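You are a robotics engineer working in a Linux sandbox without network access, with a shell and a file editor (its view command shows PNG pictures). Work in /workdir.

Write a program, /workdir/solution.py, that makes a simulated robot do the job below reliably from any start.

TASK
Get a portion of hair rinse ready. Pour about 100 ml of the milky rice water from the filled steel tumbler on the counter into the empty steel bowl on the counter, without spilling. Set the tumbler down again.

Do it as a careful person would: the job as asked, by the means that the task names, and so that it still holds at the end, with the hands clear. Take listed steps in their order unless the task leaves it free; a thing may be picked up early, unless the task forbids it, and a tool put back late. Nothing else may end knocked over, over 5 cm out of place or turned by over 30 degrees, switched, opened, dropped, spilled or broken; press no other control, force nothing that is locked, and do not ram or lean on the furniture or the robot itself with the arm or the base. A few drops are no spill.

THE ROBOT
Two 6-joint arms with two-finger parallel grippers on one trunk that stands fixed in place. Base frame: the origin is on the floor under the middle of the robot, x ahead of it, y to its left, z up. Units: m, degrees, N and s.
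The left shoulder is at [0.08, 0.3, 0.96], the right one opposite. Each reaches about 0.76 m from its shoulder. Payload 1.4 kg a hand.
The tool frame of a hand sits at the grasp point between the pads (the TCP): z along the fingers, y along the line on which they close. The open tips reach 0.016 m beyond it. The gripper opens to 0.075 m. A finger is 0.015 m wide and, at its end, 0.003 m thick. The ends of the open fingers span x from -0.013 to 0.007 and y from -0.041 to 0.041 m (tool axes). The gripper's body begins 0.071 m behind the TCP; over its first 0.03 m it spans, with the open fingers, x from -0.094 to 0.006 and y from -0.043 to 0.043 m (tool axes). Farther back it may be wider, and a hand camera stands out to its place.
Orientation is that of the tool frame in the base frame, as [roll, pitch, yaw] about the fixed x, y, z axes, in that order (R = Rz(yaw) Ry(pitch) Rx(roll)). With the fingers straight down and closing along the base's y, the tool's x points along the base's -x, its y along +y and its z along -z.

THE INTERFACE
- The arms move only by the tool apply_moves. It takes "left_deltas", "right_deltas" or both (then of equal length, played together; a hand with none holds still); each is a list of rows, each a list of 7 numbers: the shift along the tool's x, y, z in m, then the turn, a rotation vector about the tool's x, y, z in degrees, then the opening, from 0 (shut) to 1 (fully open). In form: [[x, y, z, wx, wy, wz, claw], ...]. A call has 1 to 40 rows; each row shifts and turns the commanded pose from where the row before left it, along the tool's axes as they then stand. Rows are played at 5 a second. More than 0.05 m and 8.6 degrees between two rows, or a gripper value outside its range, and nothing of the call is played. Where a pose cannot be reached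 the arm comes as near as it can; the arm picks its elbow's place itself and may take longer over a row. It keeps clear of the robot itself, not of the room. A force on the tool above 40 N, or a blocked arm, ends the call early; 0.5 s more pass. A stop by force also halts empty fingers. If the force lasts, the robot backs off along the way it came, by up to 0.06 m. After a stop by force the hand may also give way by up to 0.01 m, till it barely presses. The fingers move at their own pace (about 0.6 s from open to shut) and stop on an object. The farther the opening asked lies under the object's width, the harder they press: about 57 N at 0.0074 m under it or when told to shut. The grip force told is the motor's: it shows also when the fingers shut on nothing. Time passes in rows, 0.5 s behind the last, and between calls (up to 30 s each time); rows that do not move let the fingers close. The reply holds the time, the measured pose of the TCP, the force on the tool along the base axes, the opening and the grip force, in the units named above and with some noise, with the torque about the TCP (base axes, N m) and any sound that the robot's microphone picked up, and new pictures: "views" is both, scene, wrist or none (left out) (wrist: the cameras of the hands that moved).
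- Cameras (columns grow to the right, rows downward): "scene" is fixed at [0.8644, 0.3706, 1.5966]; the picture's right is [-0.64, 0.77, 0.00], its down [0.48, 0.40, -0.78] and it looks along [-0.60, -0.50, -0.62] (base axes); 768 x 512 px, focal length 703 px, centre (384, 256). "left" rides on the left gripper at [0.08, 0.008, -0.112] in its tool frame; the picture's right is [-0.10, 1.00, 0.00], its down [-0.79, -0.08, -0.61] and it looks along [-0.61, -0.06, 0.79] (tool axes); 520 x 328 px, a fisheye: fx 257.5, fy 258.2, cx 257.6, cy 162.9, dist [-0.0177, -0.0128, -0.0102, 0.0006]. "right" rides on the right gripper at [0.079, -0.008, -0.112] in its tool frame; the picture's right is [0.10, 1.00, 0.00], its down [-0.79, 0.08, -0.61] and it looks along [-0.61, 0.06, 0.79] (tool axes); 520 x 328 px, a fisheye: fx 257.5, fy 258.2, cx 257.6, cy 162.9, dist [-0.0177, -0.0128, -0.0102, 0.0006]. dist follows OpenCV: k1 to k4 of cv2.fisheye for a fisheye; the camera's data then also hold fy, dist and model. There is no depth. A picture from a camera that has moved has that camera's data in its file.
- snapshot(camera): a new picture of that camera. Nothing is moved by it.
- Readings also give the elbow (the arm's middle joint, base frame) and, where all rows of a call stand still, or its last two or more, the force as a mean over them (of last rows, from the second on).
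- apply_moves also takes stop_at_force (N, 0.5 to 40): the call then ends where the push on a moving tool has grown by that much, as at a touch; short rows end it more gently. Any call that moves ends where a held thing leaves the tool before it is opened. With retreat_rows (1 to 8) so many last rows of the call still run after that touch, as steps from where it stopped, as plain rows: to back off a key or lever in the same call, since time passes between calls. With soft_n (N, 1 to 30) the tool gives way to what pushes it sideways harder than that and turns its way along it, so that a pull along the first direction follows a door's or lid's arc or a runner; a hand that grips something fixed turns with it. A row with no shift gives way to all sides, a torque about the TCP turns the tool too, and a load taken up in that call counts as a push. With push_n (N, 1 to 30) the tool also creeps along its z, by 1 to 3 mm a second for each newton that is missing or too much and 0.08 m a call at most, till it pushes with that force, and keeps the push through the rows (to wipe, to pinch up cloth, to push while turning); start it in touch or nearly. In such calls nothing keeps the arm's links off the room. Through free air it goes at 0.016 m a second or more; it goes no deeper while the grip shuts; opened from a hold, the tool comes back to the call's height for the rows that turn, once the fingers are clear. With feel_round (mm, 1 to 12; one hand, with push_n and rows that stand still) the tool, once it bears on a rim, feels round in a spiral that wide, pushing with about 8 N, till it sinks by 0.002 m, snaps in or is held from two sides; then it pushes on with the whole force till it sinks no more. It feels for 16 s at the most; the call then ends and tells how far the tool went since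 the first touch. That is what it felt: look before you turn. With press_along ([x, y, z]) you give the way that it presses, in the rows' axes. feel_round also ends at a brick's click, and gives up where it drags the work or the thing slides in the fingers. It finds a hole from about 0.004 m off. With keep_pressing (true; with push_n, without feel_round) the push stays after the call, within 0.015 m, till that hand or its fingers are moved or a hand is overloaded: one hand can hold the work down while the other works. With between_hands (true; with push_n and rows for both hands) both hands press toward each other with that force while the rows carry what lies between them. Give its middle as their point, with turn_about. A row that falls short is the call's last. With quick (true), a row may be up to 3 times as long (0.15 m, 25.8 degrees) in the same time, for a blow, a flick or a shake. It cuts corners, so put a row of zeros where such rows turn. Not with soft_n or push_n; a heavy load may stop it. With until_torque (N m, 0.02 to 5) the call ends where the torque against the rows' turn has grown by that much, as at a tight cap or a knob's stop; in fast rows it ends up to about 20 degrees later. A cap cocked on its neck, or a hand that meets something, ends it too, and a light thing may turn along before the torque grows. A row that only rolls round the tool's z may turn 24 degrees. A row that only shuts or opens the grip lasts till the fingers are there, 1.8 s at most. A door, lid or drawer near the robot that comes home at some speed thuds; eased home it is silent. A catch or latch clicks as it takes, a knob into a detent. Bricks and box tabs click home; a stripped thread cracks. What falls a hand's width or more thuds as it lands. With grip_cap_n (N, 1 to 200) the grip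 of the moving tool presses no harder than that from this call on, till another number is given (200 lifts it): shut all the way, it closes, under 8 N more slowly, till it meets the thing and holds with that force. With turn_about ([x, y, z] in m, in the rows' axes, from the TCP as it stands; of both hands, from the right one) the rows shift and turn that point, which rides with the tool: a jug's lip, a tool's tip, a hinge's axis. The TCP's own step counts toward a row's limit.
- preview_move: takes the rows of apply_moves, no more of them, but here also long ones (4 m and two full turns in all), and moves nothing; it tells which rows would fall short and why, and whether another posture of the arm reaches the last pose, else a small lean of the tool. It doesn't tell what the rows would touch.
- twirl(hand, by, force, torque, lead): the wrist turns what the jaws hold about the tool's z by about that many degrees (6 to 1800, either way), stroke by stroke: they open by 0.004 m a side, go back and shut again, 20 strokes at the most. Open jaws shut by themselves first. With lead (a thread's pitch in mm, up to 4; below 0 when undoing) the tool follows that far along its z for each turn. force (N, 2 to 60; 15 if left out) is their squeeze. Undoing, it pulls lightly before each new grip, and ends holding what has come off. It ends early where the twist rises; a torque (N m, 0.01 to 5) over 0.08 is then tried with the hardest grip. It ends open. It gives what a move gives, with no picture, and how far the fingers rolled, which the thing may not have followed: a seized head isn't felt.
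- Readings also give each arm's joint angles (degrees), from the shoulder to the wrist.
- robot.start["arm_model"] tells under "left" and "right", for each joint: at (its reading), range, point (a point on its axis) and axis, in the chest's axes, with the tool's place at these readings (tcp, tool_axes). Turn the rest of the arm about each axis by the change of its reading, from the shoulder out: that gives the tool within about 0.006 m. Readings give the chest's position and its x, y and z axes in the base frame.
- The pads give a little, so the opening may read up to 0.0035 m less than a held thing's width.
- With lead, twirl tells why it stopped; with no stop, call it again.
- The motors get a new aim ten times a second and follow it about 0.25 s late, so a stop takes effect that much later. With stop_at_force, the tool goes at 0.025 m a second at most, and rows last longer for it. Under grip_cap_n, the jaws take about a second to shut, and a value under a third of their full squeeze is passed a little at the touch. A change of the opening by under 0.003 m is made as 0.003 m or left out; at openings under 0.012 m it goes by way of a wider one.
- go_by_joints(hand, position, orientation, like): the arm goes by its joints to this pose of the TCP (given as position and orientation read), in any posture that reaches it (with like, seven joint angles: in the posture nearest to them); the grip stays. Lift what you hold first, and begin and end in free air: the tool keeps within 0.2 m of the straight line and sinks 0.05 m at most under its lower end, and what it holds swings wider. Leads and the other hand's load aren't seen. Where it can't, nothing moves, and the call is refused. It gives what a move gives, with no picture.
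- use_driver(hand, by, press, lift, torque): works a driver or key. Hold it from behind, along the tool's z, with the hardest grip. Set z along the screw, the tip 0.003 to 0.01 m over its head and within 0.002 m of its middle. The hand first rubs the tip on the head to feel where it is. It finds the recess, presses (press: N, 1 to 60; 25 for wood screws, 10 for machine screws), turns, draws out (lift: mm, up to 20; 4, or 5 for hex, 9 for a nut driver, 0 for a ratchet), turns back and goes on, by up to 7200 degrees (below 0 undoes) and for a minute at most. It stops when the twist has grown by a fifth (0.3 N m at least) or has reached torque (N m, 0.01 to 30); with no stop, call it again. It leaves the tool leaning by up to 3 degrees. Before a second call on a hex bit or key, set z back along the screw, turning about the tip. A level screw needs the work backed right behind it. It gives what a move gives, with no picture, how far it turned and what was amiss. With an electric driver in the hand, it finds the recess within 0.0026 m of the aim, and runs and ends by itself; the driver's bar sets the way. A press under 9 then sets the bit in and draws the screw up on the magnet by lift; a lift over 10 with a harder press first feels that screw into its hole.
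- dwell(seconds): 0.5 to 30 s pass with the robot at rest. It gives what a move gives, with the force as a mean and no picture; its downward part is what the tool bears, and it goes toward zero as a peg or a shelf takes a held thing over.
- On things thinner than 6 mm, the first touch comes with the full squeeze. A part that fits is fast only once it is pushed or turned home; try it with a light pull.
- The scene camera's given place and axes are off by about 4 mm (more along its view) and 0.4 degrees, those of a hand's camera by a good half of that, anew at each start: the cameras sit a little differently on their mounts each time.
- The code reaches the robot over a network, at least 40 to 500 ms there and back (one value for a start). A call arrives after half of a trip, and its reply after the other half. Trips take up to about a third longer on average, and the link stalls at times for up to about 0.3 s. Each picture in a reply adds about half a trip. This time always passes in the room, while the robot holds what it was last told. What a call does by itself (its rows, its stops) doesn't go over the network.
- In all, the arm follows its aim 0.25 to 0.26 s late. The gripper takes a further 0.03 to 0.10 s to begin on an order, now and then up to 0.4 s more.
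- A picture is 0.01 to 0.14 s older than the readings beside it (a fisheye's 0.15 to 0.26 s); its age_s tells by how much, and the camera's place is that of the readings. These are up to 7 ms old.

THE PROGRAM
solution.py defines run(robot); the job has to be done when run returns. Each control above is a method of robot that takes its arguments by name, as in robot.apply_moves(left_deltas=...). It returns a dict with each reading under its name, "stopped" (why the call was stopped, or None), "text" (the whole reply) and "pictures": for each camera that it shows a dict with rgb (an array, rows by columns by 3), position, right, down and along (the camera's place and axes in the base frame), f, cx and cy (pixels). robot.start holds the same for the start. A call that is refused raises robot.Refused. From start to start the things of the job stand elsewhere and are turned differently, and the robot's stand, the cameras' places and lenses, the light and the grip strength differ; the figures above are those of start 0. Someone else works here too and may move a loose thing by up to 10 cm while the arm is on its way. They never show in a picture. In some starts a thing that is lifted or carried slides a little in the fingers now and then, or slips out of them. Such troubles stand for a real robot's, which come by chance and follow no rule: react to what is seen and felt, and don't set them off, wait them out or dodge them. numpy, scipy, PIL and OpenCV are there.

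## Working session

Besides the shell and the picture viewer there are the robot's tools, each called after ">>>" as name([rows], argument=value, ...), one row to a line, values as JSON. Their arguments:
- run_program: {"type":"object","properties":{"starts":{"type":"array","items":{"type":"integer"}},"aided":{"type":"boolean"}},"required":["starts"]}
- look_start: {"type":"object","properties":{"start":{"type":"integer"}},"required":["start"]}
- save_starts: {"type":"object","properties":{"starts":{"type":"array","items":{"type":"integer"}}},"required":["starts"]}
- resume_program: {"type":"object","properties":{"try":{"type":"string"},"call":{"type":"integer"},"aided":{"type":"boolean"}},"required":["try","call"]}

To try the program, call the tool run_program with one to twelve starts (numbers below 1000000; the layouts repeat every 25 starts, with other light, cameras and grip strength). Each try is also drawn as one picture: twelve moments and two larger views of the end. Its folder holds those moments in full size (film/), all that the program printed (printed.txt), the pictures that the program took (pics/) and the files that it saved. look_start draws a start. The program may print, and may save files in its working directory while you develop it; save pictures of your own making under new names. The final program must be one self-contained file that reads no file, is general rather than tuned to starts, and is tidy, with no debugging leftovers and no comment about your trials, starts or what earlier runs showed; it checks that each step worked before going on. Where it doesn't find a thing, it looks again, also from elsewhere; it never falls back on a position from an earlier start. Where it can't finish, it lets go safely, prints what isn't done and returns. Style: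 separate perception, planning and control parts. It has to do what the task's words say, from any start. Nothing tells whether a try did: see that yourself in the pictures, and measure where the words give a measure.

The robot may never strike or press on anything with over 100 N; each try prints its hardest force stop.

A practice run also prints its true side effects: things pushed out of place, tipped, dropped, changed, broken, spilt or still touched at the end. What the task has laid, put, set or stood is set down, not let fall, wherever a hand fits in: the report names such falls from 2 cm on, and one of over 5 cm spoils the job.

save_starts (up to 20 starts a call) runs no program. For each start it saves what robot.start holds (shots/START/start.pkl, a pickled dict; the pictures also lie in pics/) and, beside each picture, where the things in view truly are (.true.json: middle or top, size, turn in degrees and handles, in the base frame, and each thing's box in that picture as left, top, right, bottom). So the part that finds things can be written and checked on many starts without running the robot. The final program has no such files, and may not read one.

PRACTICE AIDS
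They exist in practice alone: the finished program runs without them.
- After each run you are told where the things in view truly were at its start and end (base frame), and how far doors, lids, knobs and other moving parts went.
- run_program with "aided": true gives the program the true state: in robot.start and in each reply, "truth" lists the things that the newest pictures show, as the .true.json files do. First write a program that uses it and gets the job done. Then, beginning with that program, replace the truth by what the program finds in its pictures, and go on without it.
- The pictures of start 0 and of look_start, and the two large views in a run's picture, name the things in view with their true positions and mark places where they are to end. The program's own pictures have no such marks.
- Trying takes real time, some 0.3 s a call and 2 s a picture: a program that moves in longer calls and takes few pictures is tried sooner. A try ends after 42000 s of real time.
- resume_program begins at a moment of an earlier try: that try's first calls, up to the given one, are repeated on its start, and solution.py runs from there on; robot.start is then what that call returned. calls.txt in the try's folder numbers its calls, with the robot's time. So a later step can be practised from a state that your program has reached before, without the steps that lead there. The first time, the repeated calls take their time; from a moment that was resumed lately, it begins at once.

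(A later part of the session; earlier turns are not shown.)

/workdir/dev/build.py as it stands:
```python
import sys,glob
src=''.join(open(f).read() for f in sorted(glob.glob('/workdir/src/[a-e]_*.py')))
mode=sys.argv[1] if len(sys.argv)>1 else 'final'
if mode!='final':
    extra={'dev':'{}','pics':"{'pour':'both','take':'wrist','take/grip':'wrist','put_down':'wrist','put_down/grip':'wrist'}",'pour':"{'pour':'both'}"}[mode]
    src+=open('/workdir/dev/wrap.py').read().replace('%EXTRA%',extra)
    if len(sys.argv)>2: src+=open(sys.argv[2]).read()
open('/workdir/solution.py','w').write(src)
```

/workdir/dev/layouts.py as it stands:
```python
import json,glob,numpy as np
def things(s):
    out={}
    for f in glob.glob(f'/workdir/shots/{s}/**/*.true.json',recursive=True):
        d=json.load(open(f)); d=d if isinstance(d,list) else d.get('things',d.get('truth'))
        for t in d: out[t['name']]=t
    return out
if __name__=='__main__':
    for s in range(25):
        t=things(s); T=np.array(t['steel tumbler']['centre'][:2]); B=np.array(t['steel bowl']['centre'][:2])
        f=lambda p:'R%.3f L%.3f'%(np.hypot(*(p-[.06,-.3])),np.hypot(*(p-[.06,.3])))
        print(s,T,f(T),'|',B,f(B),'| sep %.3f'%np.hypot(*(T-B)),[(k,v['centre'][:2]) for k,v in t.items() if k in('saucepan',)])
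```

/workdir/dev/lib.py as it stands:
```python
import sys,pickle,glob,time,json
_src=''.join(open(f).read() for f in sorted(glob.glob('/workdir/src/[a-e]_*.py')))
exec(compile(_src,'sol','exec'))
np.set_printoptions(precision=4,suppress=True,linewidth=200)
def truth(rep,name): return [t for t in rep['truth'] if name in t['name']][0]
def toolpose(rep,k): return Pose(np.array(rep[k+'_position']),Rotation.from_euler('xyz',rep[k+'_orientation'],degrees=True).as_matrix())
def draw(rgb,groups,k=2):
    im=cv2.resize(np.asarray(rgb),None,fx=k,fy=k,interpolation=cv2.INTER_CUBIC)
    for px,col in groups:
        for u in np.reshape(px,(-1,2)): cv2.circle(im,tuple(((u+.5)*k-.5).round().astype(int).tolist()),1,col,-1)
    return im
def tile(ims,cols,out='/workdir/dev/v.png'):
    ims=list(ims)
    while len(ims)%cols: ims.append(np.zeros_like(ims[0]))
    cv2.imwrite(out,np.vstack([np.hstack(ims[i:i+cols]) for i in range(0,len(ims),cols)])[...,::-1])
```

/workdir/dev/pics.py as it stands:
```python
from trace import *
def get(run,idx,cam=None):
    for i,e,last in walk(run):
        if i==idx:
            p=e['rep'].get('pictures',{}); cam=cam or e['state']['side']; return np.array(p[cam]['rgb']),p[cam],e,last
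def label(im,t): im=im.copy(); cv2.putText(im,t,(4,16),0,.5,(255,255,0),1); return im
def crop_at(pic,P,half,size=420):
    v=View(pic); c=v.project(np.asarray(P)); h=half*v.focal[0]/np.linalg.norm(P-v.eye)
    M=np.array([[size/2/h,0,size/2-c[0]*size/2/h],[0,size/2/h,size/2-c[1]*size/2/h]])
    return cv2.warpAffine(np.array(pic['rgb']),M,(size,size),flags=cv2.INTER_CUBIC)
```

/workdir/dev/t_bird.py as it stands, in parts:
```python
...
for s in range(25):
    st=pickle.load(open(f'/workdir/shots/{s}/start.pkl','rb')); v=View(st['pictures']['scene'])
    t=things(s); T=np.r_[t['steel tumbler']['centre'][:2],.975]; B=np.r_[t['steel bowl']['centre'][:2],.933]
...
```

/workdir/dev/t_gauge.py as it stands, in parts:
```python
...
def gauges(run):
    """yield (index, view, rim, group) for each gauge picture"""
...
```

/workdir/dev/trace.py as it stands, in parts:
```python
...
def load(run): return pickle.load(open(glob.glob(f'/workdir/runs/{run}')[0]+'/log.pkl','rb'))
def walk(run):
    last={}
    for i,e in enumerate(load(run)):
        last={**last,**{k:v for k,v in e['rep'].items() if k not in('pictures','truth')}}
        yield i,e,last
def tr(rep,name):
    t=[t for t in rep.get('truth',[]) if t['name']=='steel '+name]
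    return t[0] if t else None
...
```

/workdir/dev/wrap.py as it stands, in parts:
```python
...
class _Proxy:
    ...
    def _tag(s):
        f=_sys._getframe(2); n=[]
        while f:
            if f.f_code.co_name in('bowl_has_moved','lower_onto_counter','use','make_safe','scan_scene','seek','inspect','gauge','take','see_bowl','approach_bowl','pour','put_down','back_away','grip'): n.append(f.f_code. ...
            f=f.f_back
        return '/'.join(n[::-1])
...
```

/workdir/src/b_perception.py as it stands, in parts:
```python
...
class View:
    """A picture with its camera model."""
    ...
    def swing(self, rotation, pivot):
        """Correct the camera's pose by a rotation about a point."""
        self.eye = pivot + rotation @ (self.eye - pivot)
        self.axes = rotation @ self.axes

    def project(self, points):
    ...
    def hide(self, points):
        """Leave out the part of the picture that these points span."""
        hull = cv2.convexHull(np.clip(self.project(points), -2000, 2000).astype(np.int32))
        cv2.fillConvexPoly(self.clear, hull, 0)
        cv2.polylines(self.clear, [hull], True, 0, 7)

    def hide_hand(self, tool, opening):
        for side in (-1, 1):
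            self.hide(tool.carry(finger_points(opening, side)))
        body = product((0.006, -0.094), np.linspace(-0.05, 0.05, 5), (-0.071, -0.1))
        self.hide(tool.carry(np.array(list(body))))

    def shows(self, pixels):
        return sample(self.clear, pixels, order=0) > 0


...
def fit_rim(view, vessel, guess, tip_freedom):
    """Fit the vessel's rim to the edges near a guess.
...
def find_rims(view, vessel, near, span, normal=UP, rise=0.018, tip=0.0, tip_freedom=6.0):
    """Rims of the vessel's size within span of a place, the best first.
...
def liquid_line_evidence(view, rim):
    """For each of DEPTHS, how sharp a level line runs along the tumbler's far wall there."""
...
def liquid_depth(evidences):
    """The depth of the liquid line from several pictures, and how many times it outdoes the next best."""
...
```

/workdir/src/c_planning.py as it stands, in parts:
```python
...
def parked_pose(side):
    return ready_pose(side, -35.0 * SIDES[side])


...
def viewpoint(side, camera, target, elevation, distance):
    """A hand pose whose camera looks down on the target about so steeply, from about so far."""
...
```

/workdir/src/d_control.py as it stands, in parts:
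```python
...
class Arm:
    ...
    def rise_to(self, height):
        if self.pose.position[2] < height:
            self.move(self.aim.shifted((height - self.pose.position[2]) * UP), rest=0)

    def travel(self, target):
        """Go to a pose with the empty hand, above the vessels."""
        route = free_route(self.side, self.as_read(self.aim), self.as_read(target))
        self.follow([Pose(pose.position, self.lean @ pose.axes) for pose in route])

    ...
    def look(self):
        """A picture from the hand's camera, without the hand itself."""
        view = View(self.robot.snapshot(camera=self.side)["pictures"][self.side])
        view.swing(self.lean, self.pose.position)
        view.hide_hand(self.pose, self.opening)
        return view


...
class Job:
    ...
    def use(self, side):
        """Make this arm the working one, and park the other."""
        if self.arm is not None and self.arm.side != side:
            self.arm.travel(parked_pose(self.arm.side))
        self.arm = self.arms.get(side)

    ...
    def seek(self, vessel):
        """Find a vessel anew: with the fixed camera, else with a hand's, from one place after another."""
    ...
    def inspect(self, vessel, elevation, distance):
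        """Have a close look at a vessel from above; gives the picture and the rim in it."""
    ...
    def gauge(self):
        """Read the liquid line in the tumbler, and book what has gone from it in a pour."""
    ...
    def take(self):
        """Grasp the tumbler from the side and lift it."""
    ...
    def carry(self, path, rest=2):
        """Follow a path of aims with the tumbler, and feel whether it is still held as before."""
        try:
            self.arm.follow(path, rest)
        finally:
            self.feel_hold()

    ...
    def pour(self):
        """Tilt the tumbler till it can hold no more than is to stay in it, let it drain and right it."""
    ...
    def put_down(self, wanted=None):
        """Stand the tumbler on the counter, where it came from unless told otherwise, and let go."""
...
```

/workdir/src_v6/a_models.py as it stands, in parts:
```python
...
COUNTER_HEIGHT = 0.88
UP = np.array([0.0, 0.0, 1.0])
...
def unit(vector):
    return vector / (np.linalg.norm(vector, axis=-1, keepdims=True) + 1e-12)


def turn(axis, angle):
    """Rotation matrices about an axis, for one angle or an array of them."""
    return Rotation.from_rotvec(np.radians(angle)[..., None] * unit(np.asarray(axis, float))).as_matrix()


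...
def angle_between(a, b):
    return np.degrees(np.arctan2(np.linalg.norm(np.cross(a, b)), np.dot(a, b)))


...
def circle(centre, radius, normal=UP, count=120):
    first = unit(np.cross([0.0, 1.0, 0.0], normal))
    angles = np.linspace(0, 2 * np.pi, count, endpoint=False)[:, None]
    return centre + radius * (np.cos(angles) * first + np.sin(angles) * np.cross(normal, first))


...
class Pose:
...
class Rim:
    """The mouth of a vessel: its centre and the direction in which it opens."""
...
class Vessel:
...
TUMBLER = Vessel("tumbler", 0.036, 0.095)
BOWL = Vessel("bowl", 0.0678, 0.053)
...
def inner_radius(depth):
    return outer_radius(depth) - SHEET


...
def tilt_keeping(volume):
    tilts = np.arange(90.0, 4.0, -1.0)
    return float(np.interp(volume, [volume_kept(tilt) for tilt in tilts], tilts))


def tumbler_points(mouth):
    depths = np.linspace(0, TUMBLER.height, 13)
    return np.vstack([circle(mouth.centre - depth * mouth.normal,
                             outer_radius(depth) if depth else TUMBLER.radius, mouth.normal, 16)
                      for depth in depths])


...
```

View /workdir/dev/v.png

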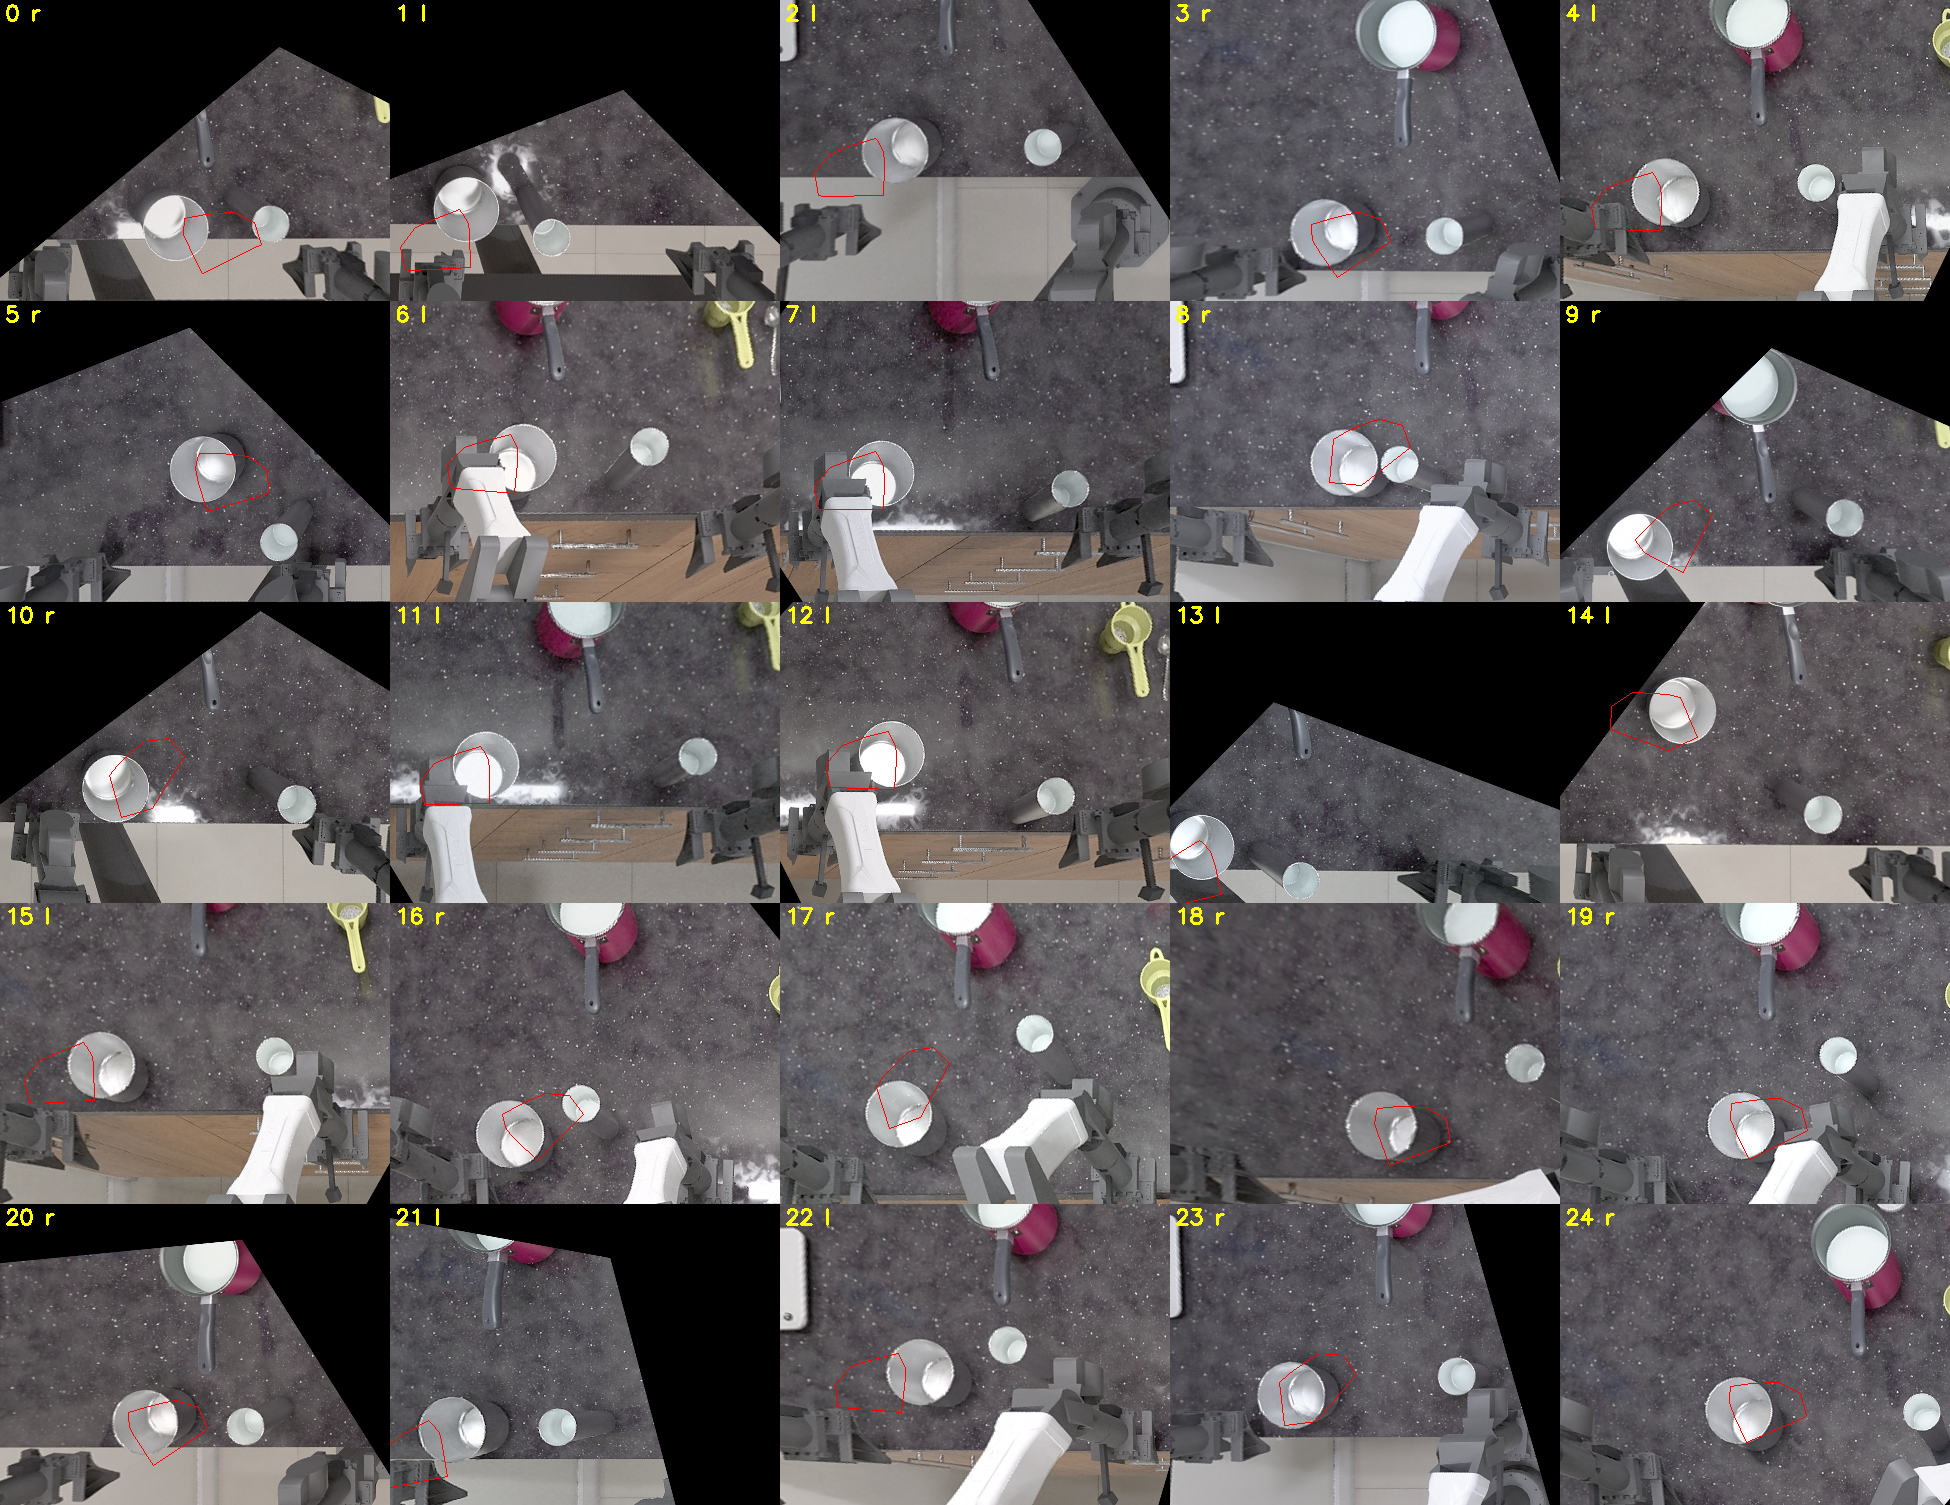

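```bash
cd /workdir/dev; python3 - <<'EOF'
from lib import *
from layouts import things
ims=[]
for s in range(40):
    t=things(s).get('kitchen scale tare button')
    if not t: continue
    st=pickle.load(open(f'/workdir/shots/{s}/start.pkl','rb')); b=np.array(t['centre'])
    for cam in ('scene',):
        v=View(st['pictures'][cam])
        if not v.shows(v.project(b+np.array([[0,0,0],[.15,0,0],[0,.1,0],[.0,-.1,0]]))).all(): continue
        xs=np.arange(.25,-.1,-.001); ys=np.arange(.2,-.2,-.001); X,Y=np.meshgrid(xs+b[0],ys+b[1],indexing='ij')
        im=cv2.remap(np.array(st['pictures'][cam]['rgb']),v.project(np.stack([X,Y,np.full_like(X,.9)],-1)).astype(np.float32),None,cv2.INTER_LINEAR)
        cv2.circle(im,(200,250),4,(255,0,0),1); cv2.putText(im,f'{s} {b}',(5,20),0,.5,(255,255,0),1); ims.append(im)
print(len(ims)); tile(ims[:4],4)
print([(s,things(s)['kitchen scale tare button']['centre'][:2]) for s in range(25) if 'kitchen scale tare button' in things(s)])
EOF
```

```text
12
[(0, [0.656, 0.557]), (1, [0.656, 0.557]), (2, [0.806, 0.457]), (3, [0.606, 0.557]), (4, [0.706, 0.557]), (5, [0.606, 0.507]), (7, [0.756, 0.407]), (8, [0.806, 0.457]), (9, [0.606, 0.557]), (13, [0.606, 0.557]), (14, [0.656, 0.507]), (16, [0.606, 0.557]), (18, [0.656, 0.557]), (19, [0.606, 0.557]), (20, [0.656, 0.557]), (21, [0.656, 0.557]), (22, [0.706, 0.457]), (23, [0.706, 0.457]), (24, [0.606, 0.557])]
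```

View /workdir/dev/v.png

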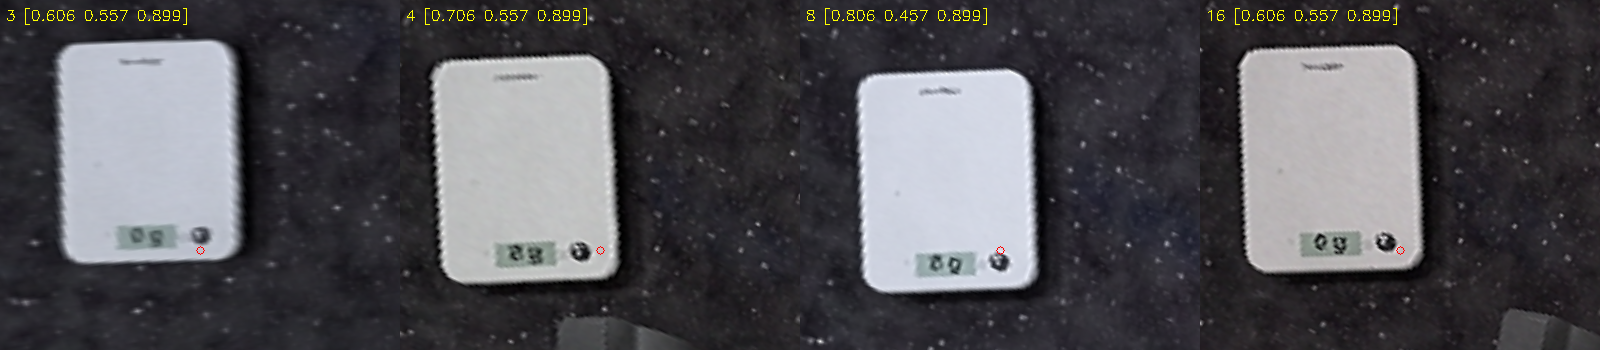

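```bash
cd /workdir; cat > dev/x_scale.py <<'EOF'

_RAISE=[0.0]
Vessel.top=property(lambda v: COUNTER_HEIGHT+v.height+(_RAISE[0] if v.name=='tumbler' else 0))
def _perform(self):
    for side, arm in self.arms.items():
        arm.rise_to(TUMBLER.top + 0.015); arm.travel(parked_pose(side))
    b=np.array([t for t in self.robot.start['truth'] if 'tare' in t['name']][0]['centre'])
    def display():
        self.arm.travel(viewpoint('left',self.arm.camera,b+[0,.05,0],55,.2)); self.arm.look()
    for v in (BOWL,TUMBLER): self.seek(v)
    self.use('left'); self.inspect(BOWL,42,.27); self.gauge()
    self.take(); self.put_down(np.array([b[0]+.055,b[1]+.03,self.hold.home[2]+.02])); _RAISE[0]=.02
    display(); self.inspect(TUMBLER,42,.21)
    self.take(); back=self.hold.home.copy(); self.hold.home[2]-=.02
    self.pour(); self.put_down(back); display(); self.gauge(); self.use(None)
Job.perform=_perform
EOF
sed -i "s/'bowl_has_moved',/'bowl_has_moved','display',/" dev/wrap.py; python3 dev/build.py pour dev/x_scale.py
```

```text
(no output)
```

>>> run_program(starts=[5,30,9], aided=true)

```text
start 5: the program ran to its end; ended at 299 s after 127 calls; force stops 0; side effects: none; picture: runs/008_start5/film.png
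truly, at the start (base frame, m): steel tumbler middle [0.444, -0.19, 0.928], turned 73.0 degrees; steel bowl middle [0.564, -0.008, 0.906], turned 154.0 degrees; top drawer unit drawer middle [0.552, -0.275, 0.755], slid to 0.0 (shut 0.0, open 0.475); second drawer unit drawer middle [0.552, -0.275, 0.605], slid to 0.0 (shut 0.0, open 0.475); kitchen scale tare button middle [0.606, 0.507, 0.899], slid to -0.0 (shut 0.0, open 0.002); right pot cupboard door middle [0.354, 0.201, 0.475], turned to 0.0 degrees (shut 0.0, open 94.0)
truly, at the end (base frame, m): steel tumbler middle [0.659, 0.537, 0.946], turned 127.0 degrees; steel bowl middle [0.564, -0.008, 0.906], turned 154.0 degrees
truly, parts that move: top drawer unit drawer slides from 0 (shut) to 475 (open) mm: 0 at the start, 0 to 0 on the way, 0 at the end; second drawer unit drawer slides from 0 (shut) to 475 (open) mm: 0 at the start, 0 to 0 on the way, 0 at the end; kitchen scale tare button slides from 0 (shut) to 2 (open) mm: -0 at the start, -0 to -0 on the way, -0 at the end; right pot cupboard door turns from 0 (shut) to 94 (open) degrees: 0 at the start, 0 to 0 on the way, 0 at the end
The tumbler holds 147 ml.
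Not done: the tumbler does not show where it is looked for. About 0 ml of 100 are known to be in the bowl.

start 30: the program ran to its end; ended at 200 s after 79 calls; force stops 0; side effects: none; picture: runs/008_start30/film.png
truly, at the start (base frame, m): steel tumbler middle [0.444, -0.19, 0.928], turned 73.0 degrees; steel bowl middle [0.564, -0.008, 0.906], turned 154.0 degrees; top drawer unit drawer middle [0.552, -0.275, 0.755], slid to 0.0 (shut 0.0, open 0.475); second drawer unit drawer middle [0.552, -0.275, 0.605], slid to 0.0 (shut 0.0, open 0.475); kitchen scale tare button middle [0.606, 0.507, 0.899], slid to -0.0 (shut 0.0, open 0.002); right pot cupboard door middle [0.354, 0.201, 0.475], turned to 0.0 degrees (shut 0.0, open 94.0)
truly, at the end (base frame, m): steel tumbler middle [0.668, 0.541, 0.946], turned 144.0 degrees; steel bowl middle [0.564, -0.008, 0.906], turned 154.0 degrees; kitchen scale middle [0.69, 0.565, 0.889], turned -88.0 degrees; kitchen scale tare button middle [0.606, 0.507, 0.899], slid to -0.0 (shut 0.0, open 0.002); plastic jar middle [0.855, 0.738, 1.188], turned -90.0 degrees; jar lid middle [0.855, 0.738, 1.252], turned -90.0 degrees
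truly, parts that move: top drawer unit drawer slides from 0 (shut) to 475 (open) mm: 0 at the start, 0 to 0 on the way, 0 at the end; second drawer unit drawer slides from 0 (shut) to 475 (open) mm: 0 at the start, 0 to 0 on the way, 0 at the end; kitchen scale tare button slides from 0 (shut) to 2 (open) mm: -0 at the start, -0 to -0 on the way, -0 at the end; right pot cupboard door turns from 0 (shut) to 94 (open) degrees: 0 at the start, 0 to 0 on the way, 0 at the end
The tumbler holds 139 ml.
Not done: the camera cannot be brought to look there. About 0 ml of 100 are known to be in the bowl.

start 9: the program ran to its end; ended at 285 s after 119 calls; force stops 0; side effects: none; picture: runs/008_start9/film.png
truly, at the start (base frame, m): steel tumbler middle [0.473, -0.17, 0.928], turned -162.0 degrees; steel bowl middle [0.395, 0.213, 0.906], turned -105.0 degrees; top drawer unit drawer middle [0.552, -0.225, 0.755], slid to 0.0 (shut 0.0, open 0.475); kitchen scale tare button middle [0.606, 0.557, 0.899], slid to -0.0 (shut 0.0, open 0.002); second drawer unit drawer middle [0.552, -0.225, 0.605], slid to 0.0 (shut 0.0, open 0.475); right pot cupboard door middle [0.354, 0.251, 0.475], turned to 0.0 degrees (shut 0.0, open 94.0)
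truly, at the end (base frame, m): steel tumbler middle [0.67, 0.554, 0.946], turned -92.0 degrees; steel bowl middle [0.395, 0.213, 0.906], turned -105.0 degrees; kitchen scale tare button middle [0.606, 0.557, 0.899], slid to -0.0 (shut 0.0, open 0.002)
truly, parts that move: top drawer unit drawer slides from 0 (shut) to 475 (open) mm: 0 at the start, 0 to 0 on the way, 0 at the end; kitchen scale tare button slides from 0 (shut) to 2 (open) mm: -0 at the start, -0 to -0 on the way, -0 at the end; second drawer unit drawer slides from 0 (shut) to 475 (open) mm: 0 at the start, 0 to 0 on the way, 0 at the end; right pot cupboard door turns from 0 (shut) to 94 (open) degrees: 0 at the start, 0 to 0 on the way, 0 at the end
The tumbler holds 134 ml.
Not done: the camera cannot be brought to look there. About 0 ml of 100 are known to be in the bowl.
```

```bash
cd /workdir/dev; cat > t_disp.py <<'EOF'
from pics import *
ims=[]
for run in sys.argv[1:]:
    L=list(walk(run))
    for n,(i,e,l) in enumerate(L):
        if e['tag']=='display' and e['kind']=='snap':
            ims.append(label(cv2.rotate(np.array(e['rep']['pictures']['left']['rgb']),cv2.ROTATE_180),f'{run} {i}'))
tile(ims,3)
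EOF
python3 t_disp.py 008_start5 008_start30 008_start9
```

```text
(no output)
```

View /workdir/dev/v.png

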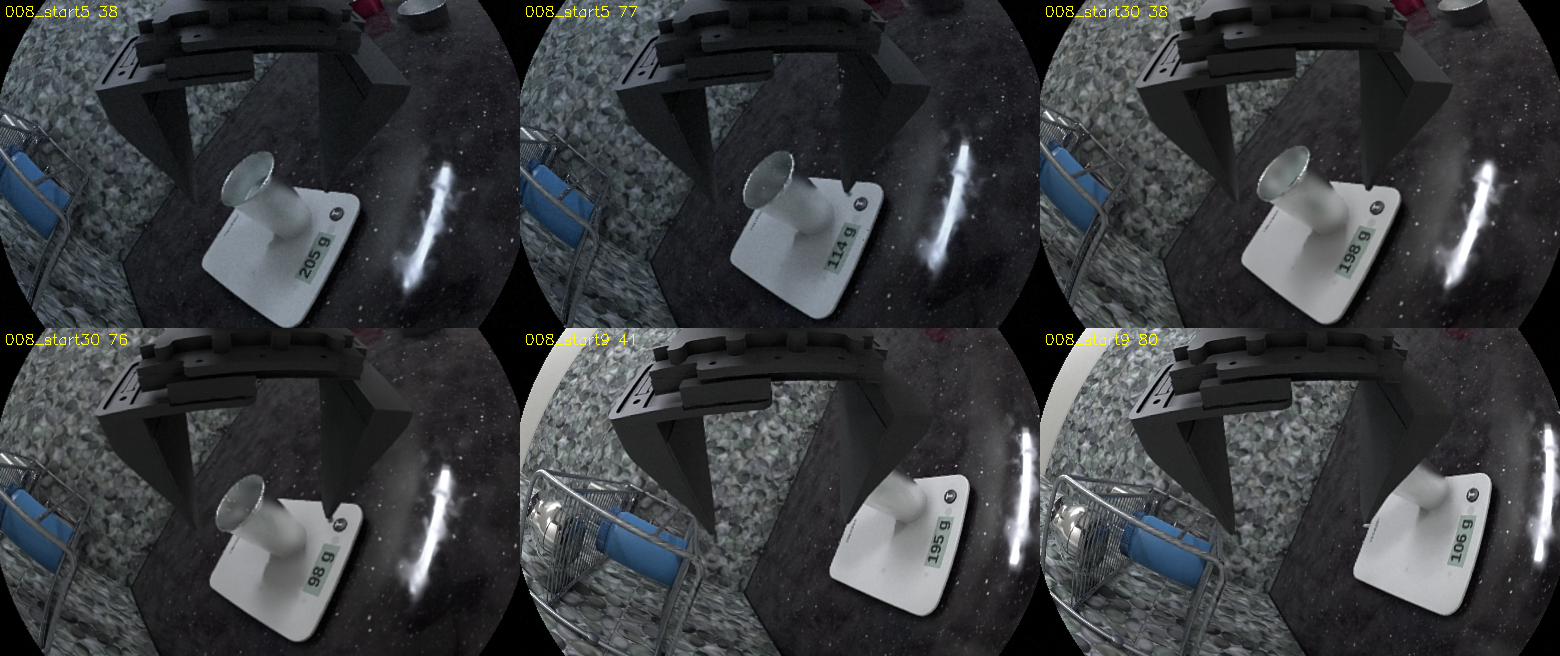

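```bash
cd /workdir/dev; python3 t_sum.py '008*'; for s in 5 30 9; do python3 trace.py 008_start$s 0 90 | grep " pour" | cut -c1-120; echo; done; python3 -c "
from lib import *
for v in (54,38,46): print(v,tilt_keeping(v))"; python3 t_gauge.py '008*'
```

```text
008_start30 held [139.0] l aim 70.0 read 70.7 true 73 geo(H) 46.7 rel [3. 3. 0.] [63.6, 63.2, 64.8, 63.2, 62.4] ['Not done: the camera cannot be brought to look there. About 0 ml of 100 are known to be in the bowl.']
008_start5 held [147.0] l aim 68.1 read 68.8 true 69 geo(H) 44.4 rel [0. 0. 0.] [63.3] ['Not done: the tumbler does not show where it is looked for. About 0 ml of 100 are known to be in the bowl.']
008_start9 held [134.0] l aim 71.2 read 72.2 true 71 geo(H) 48.2 rel [-3.  0.  1.] [63.2, 62.0, 64.0, 63.2, 60.8, 60.0] ['Not done: the camera cannot be brought to look there. About 0 ml of 100 are known to be in the bowl.']
53 111s pour/approach_bowl l [ 559  108 1016] w63.3 Fz-4 tilt 31.5 true 33 dpos [-3  3 -5] dB [ 2  6 -3]
54 111s pour/approach_bowl/see_bowl l [ 559  108 1016] w63.3 Fz-4 tilt 31.5 true 33 dpos [-3  3 -5] dB [ 2  6 -3]
55 114s pour/approach_bowl l [ 566   82 1024] w63.3 Fz-4 tilt 37.2 true 37 dpos [-2  4 -6] dB [ 0  3 -8]
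56 114s pour/approach_bowl/see_bowl l [ 566   82 1024] w63.3 Fz-4 tilt 37.2 true 37 dpos [-2  4 -6] dB [ 0  3 -8]
57 116s pour l [ 572   36 1016] w63.3 Fz-6 tilt 37.9 true 38 dpos [-2  4 -6] dB [ 0  3 -8]
58 118s pour l [ 573   22 1012] w63.3 Fz-4 tilt 37.5 true 38 dpos [-2  4 -7] dB [ 0  3 -8]
59 123s pour l [ 578   38 1003] w63.3 Fz2 tilt 62.4 true 63 dpos [ 0  4 -7] dB [ 0  3 -8]
60 126s pour l [578  46 996] w63.3 Fz-0 tilt 68.8 true 69 dpos [ 0  3 -8] dB [ 0  3 -8]
61 127s pour l [578  46 996] w63.3 Fz-0 tilt 68.8 true 69 dpos [ 0  3 -8] dB [ 0  3 -8]
62 132s pour l [ 568   20 1019] w63.3 Fz1 tilt 38.9 true 39 dpos [-3  1 -6] dB [ 0  3 -8]
63 135s pour l [ 563  105 1031] w63.3 Fz1 tilt 29.1 true 29 dpos [-4  1 -6] dB [ 0  3 -8]
64 135s pour/see_bowl l [ 563  105 1031] w63.3 Fz1 tilt 29.1 true 29 dpos [-4  1 -6] dB [ 0  3 -8]

53 132s pour/approach_bowl l [ 560  109 1021] w63.2 Fz-3 tilt 33.9 true 39 dpos [ 1  2 -6] dB [ 1  5 -7]
54 132s pour/approach_bowl/see_bowl l [ 560  109 1021] w63.2 Fz-3 tilt 34.5 true 39 dpos [ 2  4 -9] dB [ 1  5 -7]
55 136s pour/approach_bowl l [ 564   86 1023] w63.2 Fz-3 tilt 39.8 true 41 dpos [  2   5 -10] dB [ 2  2 -9]
56 136s pour/approach_bowl/see_bowl l [ 564   86 1023] w63.2 Fz-3 tilt 39.8 true 41 dpos [  2   5 -10] dB [ 2  2 -9]
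57 139s pour l [ 570   39 1012] w63.2 Fz-2 tilt 40.3 true 42 dpos [  3   5 -10] dB [ 2  3 -9]
58 141s pour l [ 571   26 1012] w63.2 Fz-4 tilt 39.8 true 42 dpos [  4   5 -10] dB [ 2  3 -9]
59 147s pour l [ 578   44 1003] w63.2 Fz-2 tilt 64.0 true 66 dpos [  5   6 -10] dB [ 2  3 -9]
60 151s pour l [576  50 998] w63.2 Fz-1 tilt 70.7 true 73 dpos [ 5  6 -9] dB [ 2  3 -9]
61 153s pour l [576  50 998] w63.2 Fz-0 tilt 70.7 true 73 dpos [ 5  6 -9] dB [ 2  3 -9]
62 158s pour l [ 567   22 1016] w62.4 Fz0 tilt 41.5 true 43 dpos [  2   1 -10] dB [ 2  3 -9]
63 162s pour l [ 561  110 1028] w62.4 Fz0 tilt 31.2 true 32 dpos [  2   1 -11] dB [ 2  3 -9]
64 162s pour/see_bowl l [ 561  110 1028] w62.4 Fz0 tilt 31.2 true 32 dpos [  2   1 -11] dB [ 2  3 -9]

56 115s pour/approach_bowl l [ 338  317 1046] w64.0 Fz-1 tilt 32.9 true 32 dpos [-2 -1  4] dB [3 0 3]
57 115s pour/approach_bowl/see_bowl l [ 338  317 1046] w64.0 Fz-1 tilt 32.9 true 32 dpos [-2 -1  4] dB [3 0 3]
58 118s pour/approach_bowl l [ 349  299 1011] w64.0 Fz-0 tilt 41.5 true 41 dpos [-2 -2  5] dB [ 1 -1  5]
59 118s pour/approach_bowl/see_bowl l [ 349  299 1011] w64.0 Fz-0 tilt 41.5 true 41 dpos [-2 -2  5] dB [ 1 -1  5]
60 121s pour l [374 262 998] w64.0 Fz-3 tilt 42.0 true 41 dpos [-1 -2  6] dB [ 3 -3  2]
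61 122s pour l [ 383  250 1003] w64.0 Fz-5 tilt 40.8 true 40 dpos [-1 -2  5] dB [ 3 -3  2]
62 127s pour l [384 268 991] w64.0 Fz1 tilt 64.8 true 64 dpos [-2 -4  5] dB [ 3 -3  2]
63 130s pour l [375 273 982] w63.2 Fz-2 tilt 71.8 true 71 dpos [ 1 -4  4] dB [ 3 -3  2]
64 132s pour l [375 273 982] w63.2 Fz-2 tilt 72.2 true 71 dpos [ 0 -2  3] dB [ 3 -3  2]
65 136s pour l [ 384  252 1018] w63.2 Fz-0 tilt 43.0 true 42 dpos [ 0 -4  4] dB [ 3 -3  2]
66 140s pour l [ 337  320 1020] w63.2 Fz1 tilt 31.1 true 30 dpos [ 0 -2  4] dB [ 3 -3  2]
67 140s pour/see_bowl l [ 337  320 1020] w63.2 Fz1 tilt 31.1 true 30 dpos [ 0 -2  4] dB [ 3 -3  2]

54 65.88319388608227
38 69.54921940326727
46 67.66870372478446
008_start30 | g1 e39 36.4(4.3)>36.4(4.3) | g1 e49 35.4(4.7)>35.8(5.3)
008_start5 | g1 e40 33.4(7.2)>33.4(7.2) | g1 e51 32.6(6.1)>33.0(10.1) | g2 e58 44.6(1.4)>44.6(1.4) | g2 e67 70.9(1.3)>42.6(1.3) | g2 e67 93.9(1.1)>93.7(1.1) | g2 e61 93.9(1.9)>93.7(1.5) | g2 e72 93.9(1.4)>93.8(1.8) | g2 e63 13.1(1.5)>93.6(1.2) | g2 e69 38.1(1.6)>93.6(1.2)
008_start9 | g1 e46 37.6(2.8)>37.6(2.8) | g1 e55 37.1(3.3)>37.4(4.0)
```

```bash
cd /workdir; cat > dev/x_scale.py <<'EOF'

_RAISE=[0.0]; _STOP=[60.]
Vessel.top=property(lambda v: COUNTER_HEIGHT+v.height+(_RAISE[0] if v.name=='tumbler' else 0))
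_tilts=Job.tilts
Job.tilts=lambda self:(*_tilts(self)[:2],_STOP[0])
def _perform(self):
    for side, arm in self.arms.items():
        arm.rise_to(TUMBLER.top + 0.015); arm.travel(parked_pose(side))
    b=np.array([t for t in self.robot.start['truth'] if 'tare' in t['name']][0]['centre'])
    def display():
        self.arm.travel(viewpoint('left',self.arm.camera,b+[0,.05,0],55,.2)); self.arm.look()
    def weigh():
        self.put_down(np.array([b[0]+.055,b[1]+.02,self.hold.home[2]+.02])); _RAISE[0]=.02
        display(); self.inspect(TUMBLER,42,.21); self.take(); _RAISE[0]=0.
        self.put_down(np.array([.5,.25,self.hold.home[2]-.02])); self.gauge()
    for v in (BOWL,TUMBLER): self.seek(v)
    self.use('left'); self.inspect(BOWL,42,.27); self.gauge()
    self.take(); weigh()
    for stop in (66,71,76):
        _STOP[0]=stop; self.inspect(TUMBLER,42,.21); self.take(); self.pour(); weigh()
    self.use(None)
Job.perform=_perform
EOF
python3 dev/build.py pour dev/x_scale.py
```

```text
(no output)
```

>>> run_program(starts=[5,55], aided=true)

```text
start 5: the program ran to its end; ended at 474 s after 246 calls; force stops 0; side effects: none; picture: runs/009_start5/film.png
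truly, at the start (base frame, m): steel tumbler middle [0.444, -0.19, 0.928], turned 73.0 degrees; steel bowl middle [0.564, -0.008, 0.906], turned 154.0 degrees; top drawer unit drawer middle [0.552, -0.275, 0.755], slid to 0.0 (shut 0.0, open 0.475); second drawer unit drawer middle [0.552, -0.275, 0.605], slid to 0.0 (shut 0.0, open 0.475); kitchen scale tare button middle [0.606, 0.507, 0.899], slid to -0.0 (shut 0.0, open 0.002); right pot cupboard door middle [0.354, 0.201, 0.475], turned to 0.0 degrees (shut 0.0, open 94.0)
truly, at the end (base frame, m): steel tumbler middle [0.555, 0.136, 1.016], turned 53.0 degrees; steel bowl middle [0.564, -0.008, 0.906], turned 154.0 degrees; kitchen scale tare button middle [0.606, 0.507, 0.899], slid to -0.0 (shut 0.0, open 0.002)
truly, parts that move: top drawer unit drawer slides from 0 (shut) to 475 (open) mm: 0 at the start, 0 to 0 on the way, 0 at the end; second drawer unit drawer slides from 0 (shut) to 475 (open) mm: 0 at the start, 0 to 0 on the way, 0 at the end; kitchen scale tare button slides from 0 (shut) to 2 (open) mm: -0 at the start, -0 to -0 on the way, -0 at the end; right pot cupboard door turns from 0 (shut) to 94 (open) degrees: 0 at the start, 0 to 0 on the way, 0 at the end
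The tumbler holds 147 ml.
The tumbler holds 148 ml.
The tumbler holds 57 ml.
The tumbler holds 33 ml.
Not done: the bowl does not show from the carrying hand. About 115 ml of 100 are known to be in the bowl.

start 55: the program ran to its end; ended at 564 s after 278 calls; force stops 0; side effects: none; picture: runs/009_start55/film.png
truly, at the start (base frame, m): steel tumbler middle [0.444, -0.19, 0.928], turned 73.0 degrees; steel bowl middle [0.564, -0.008, 0.906], turned 154.0 degrees; top drawer unit drawer middle [0.552, -0.275, 0.755], slid to 0.0 (shut 0.0, open 0.475); second drawer unit drawer middle [0.552, -0.275, 0.605], slid to 0.0 (shut 0.0, open 0.475); kitchen scale tare button middle [0.606, 0.507, 0.899], slid to -0.0 (shut 0.0, open 0.002); right pot cupboard door middle [0.354, 0.201, 0.475], turned to 0.0 degrees (shut 0.0, open 94.0)
truly, at the end (base frame, m): steel tumbler middle [0.515, 0.235, 0.928], turned 66.0 degrees; steel bowl middle [0.564, -0.008, 0.906], turned 154.0 degrees; kitchen scale tare button middle [0.606, 0.507, 0.899], slid to -0.0 (shut 0.0, open 0.002); kitchen scale middle [0.69, 0.565, 0.889], turned -88.0 degrees
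truly, parts that move: top drawer unit drawer slides from 0 (shut) to 475 (open) mm: 0 at the start, 0 to 0 on the way, 0 at the end; second drawer unit drawer slides from 0 (shut) to 475 (open) mm: 0 at the start, 0 to 0 on the way, 0 at the end; kitchen scale tare button slides from 0 (shut) to 2 (open) mm: -0 at the start, -0 to -0 on the way, -0 at the end; right pot cupboard door turns from 0 (shut) to 94 (open) degrees: 0 at the start, 0 to 0 on the way, 0 at the end
The tumbler holds 143 ml.
The tumbler holds 136 ml.
The tumbler holds 63 ml.
The tumbler holds 32 ml.
The tumbler holds 16 ml.
Done: about 120 ml are in the bowl, and the tumbler stands on the counter.
```

```bash
cd /workdir/dev; python3 - <<'EOF'
from pics import *
ims=[]
for run in ('009_start5','009_start55'):
    row=[]; mx=None
    for i,e,l in walk(run):
        if e['tag']=='pour' and e['kind']=='move':
            t=tr(e['rep'],'tumbler'); st=e['state']; k=st['side']; P=toolpose(l,k); n=st['lean']@P.axes@st['mouth'][1]
            c=(round(angle_between(n,UP),1),t and t['tilt'],round(l[k+'_width']*1000,1))
            if mx is None or c[0]>mx[0]: mx=c
        if e['tag']=='display' and e['kind']=='snap':
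            print(run,i,mx); mx=None
            row.append(label(crop_at(e['rep']['pictures']['left'],np.array([.61,.555,.9]),.08,300)[::-1,::-1],f'{run} {i}'))
    ims+=(row+[np.zeros_like(row[0])])[:4]
tile(ims,4,'/workdir/dev/v2.png')
EOF
python3 t_gauge.py '009*'
```

```text
009_start5 38 None
009_start5 106 (np.float64(66.2), 67, 64.7)
009_start5 176 (np.float64(71.1), 72, 64.7)
009_start55 35 None
009_start55 104 (np.float64(65.7), 66, 63.2)
009_start55 174 (np.float64(70.8), 72, 63.2)
009_start55 249 (np.float64(76.0), 78, 63.4)
009_start5 | g1 e40 33.4(4.8)>33.4(4.8) | g1 e51 32.6(5.1)>33.0(6.6) | g2 e36 33.1(1.7)>33.1(1.7) | g2 e44 32.6(5.3)>32.8(4.0) | g3 e59 67.1(7.1)>67.1(7.1) | g3 e47 68.1(8.6)>67.7(11.0) | g3 e64 66.4(5.5)>67.4(12.2) | g4 e57 79.9(4.0)>79.9(4.0) | g4 e46 77.6(2.6)>78.5(3.1) | g4 e65 74.9(3.1)>77.7(3.9)
009_start55 | g1 e39 35.1(2.6)>35.1(2.6) | g1 e53 34.1(4.2)>34.6(4.8) | g2 e37 34.4(1.6)>34.4(1.6) | g2 e50 37.9(4.0)>36.7(4.2) | g3 e59 64.1(4.7)>64.1(4.7) | g3 e48 65.6(9.6)>65.1(8.5) | g3 e64 63.9(3.4)>64.8(4.9) | g4 e58 77.4(2.9)>77.4(2.9) | g4 e46 78.6(4.2)>78.2(4.7) | g4 e64 78.9(1.9)>78.4(4.1) | g5 e57 85.4(1.9)>85.4(1.9) | g5 e45 80.9(1.0)>84.4(2.8) | g5 e63 88.6(1.4)>85.9(2.1)
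```

View /workdir/dev/v2.png

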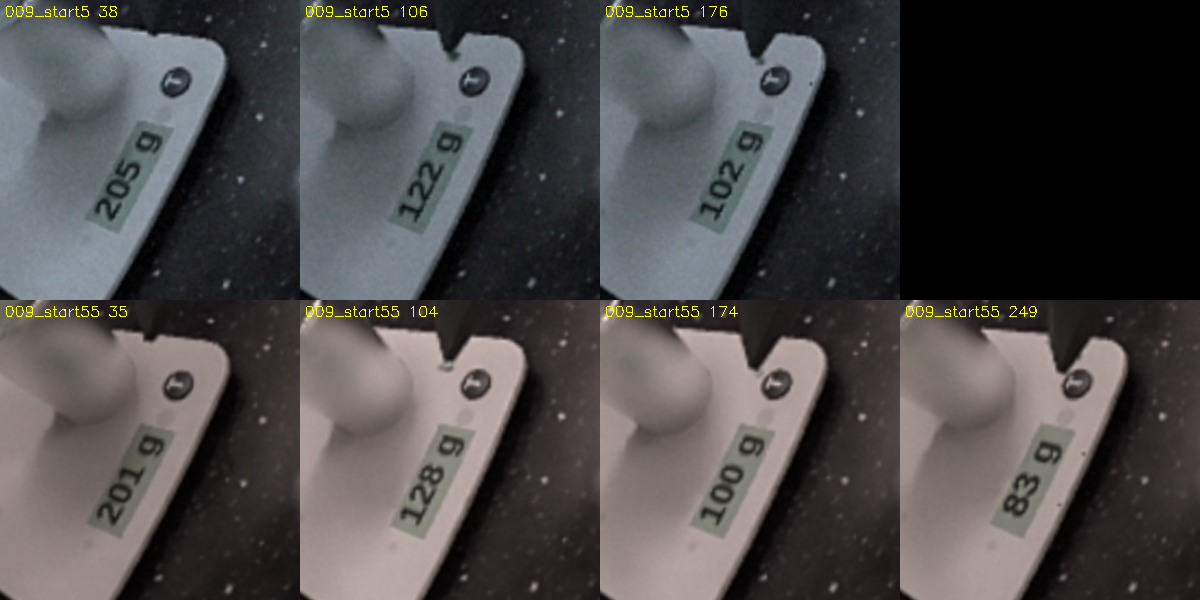

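```bash
cd /workdir/dev; cat > t_bowl2.py <<'EOF'
from pics import *
run=sys.argv[1]; lo,hi=int(sys.argv[2]),int(sys.argv[3]); ims=[]
for i,e,l in walk(run):
    if lo<=i<=hi and e['tag'].endswith('see_bowl') and e['kind']=='snap':
        st=e['state']; k=st['side']; P=toolpose(l,k); P=Pose(P.position,st['lean']@P.axes)
        v=View(e['rep']['pictures'][k]); v.swing(st['lean'],P.position); v.hide_hand(P,l[k+'_width'])
        m=Rim(P.carry(st['mouth'][0]),P.axes@st['mouth'][1]); v.hide(tumbler_points(m)); B=st['places']['bowl']
        r=find_rims(v,BOWL,B,.04,tip=6.); r2=find_rims(v,BOWL,B,.02,tip=3.)
        rim,sight,on=fit_rim(v,BOWL,r[0] if r else Rim(B,UP),6.)
        print(i,len(r),len(r2),'sight',sight.mean().round(2),'on',on.mean().round(2),((rim.centre-B)*1000).round(),np.degrees(rim.normal[:2]).round(1))
        px=v.project(circle(rim.centre,BOWL.radius,rim.normal)); im=(255*(np.array(e['rep']['pictures'][k]['rgb'])/255)**.7).astype(np.uint8); im[v.clear==0]//=2
        ims.append(label(draw(im,[(px[on],(0,255,0)),(px[~on],(255,0,0))],1),f'{run} {i}'))
tile(ims[:6],3)
EOF
python3 t_bowl2.py 009_start5 200 260
cat > t_g1.py <<'EOF'
from t_gauge import *
ims=[]
for i,v,r,g in gauges('009_start55'):
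    if g<=2:
        ev=liquid_line_evidence(v,r); dd,q=liquid_depth([ev]); rim,sight,on=fit_rim(v,TUMBLER,r,6.)
        print(i,g,dd,r.centre,np.degrees(r.normal[:2]),on.mean())
        c=v.project(r.centre); h=.05*v.focal[0]/np.linalg.norm(r.centre-v.eye); S=390
        M=np.array([[S/2/h,0,S/2-c[0]*S/2/h],[0,S/2/h,S/2-c[1]*S/2/h]]); im=cv2.warpAffine(v.rgb,M,(S,S),flags=cv2.INTER_CUBIC)
        to=v.eye-r.centre; away=-unit(to-(to@r.normal)*r.normal)
        for u in v.project(r.centre-dd*r.normal+inner_radius(dd)*(turn(r.normal,np.array([-50.,-25,0,25,50]))@away)): cv2.circle(im,tuple((M@[*u,1]).round().astype(int).tolist()),1,(255,0,0),-1)
        for u,o in zip(v.project(circle(rim.centre,TUMBLER.radius,rim.normal)),on): cv2.circle(im,tuple((M@[*u,1]).round().astype(int).tolist()),1,(0,255,0) if o else (255,0,0),-1)
        ims.append(label(im,f'{i} {dd*1000:.1f}'))
a=cv2.imread('v.png')[...,::-1]; tile([np.vstack([a,np.hstack(ims)])],1)
EOF
python3 t_g1.py
```

```text
223 5 5 sight 1.0 on 1.0 [-2. -4.  2.] [0.4 1.3]
225 0 0 sight 0.14 on 0.16 [-1. 16.  9.] [-3.5 -8.4]
228 5 4 sight 0.58 on 0.58 [1. 4. 2.] [-0.6 -0.1]
230 0 0 sight 0.28 on 0.28 [-4. -3.  2.] [-0.1  0.3]
233 5 5 sight 0.66 on 0.66 [-0. -0. -1.] [0. 0.]
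235 0 0 sight 0.2 on 0.21 [-3. -0.  1.] [-0.2 -3.4]
238 5 4 sight 0.78 on 0.78 [-1. -4. -1.] [0.5 0.1]
240 0 0 sight 0.21 on 0.2 [-2.  4.  3.] [-0.5 -3. ]
243 5 4 sight 0.68 on 0.68 [1. 5. 1.] [-0.4 -0.3]
245 0 0 sight 0.15 on 0.14 [-2. -4.  1.] [-1.4 -1.4]
10 1 0.035125 [ 0.4387 -0.1981  0.9826] [-0.6021  1.2004] 0.925
12 1 0.034125 [ 0.4442 -0.1943  0.9886] [-0.0806 -0.2824] 1.0
63 2 0.034375 [0.5072 0.2502 0.9773] [-0.6572  2.0318] 0.9833333333333333
65 2 0.037875 [0.5091 0.2537 0.9788] [-0.6262  0.2941] 0.8166666666666667
```

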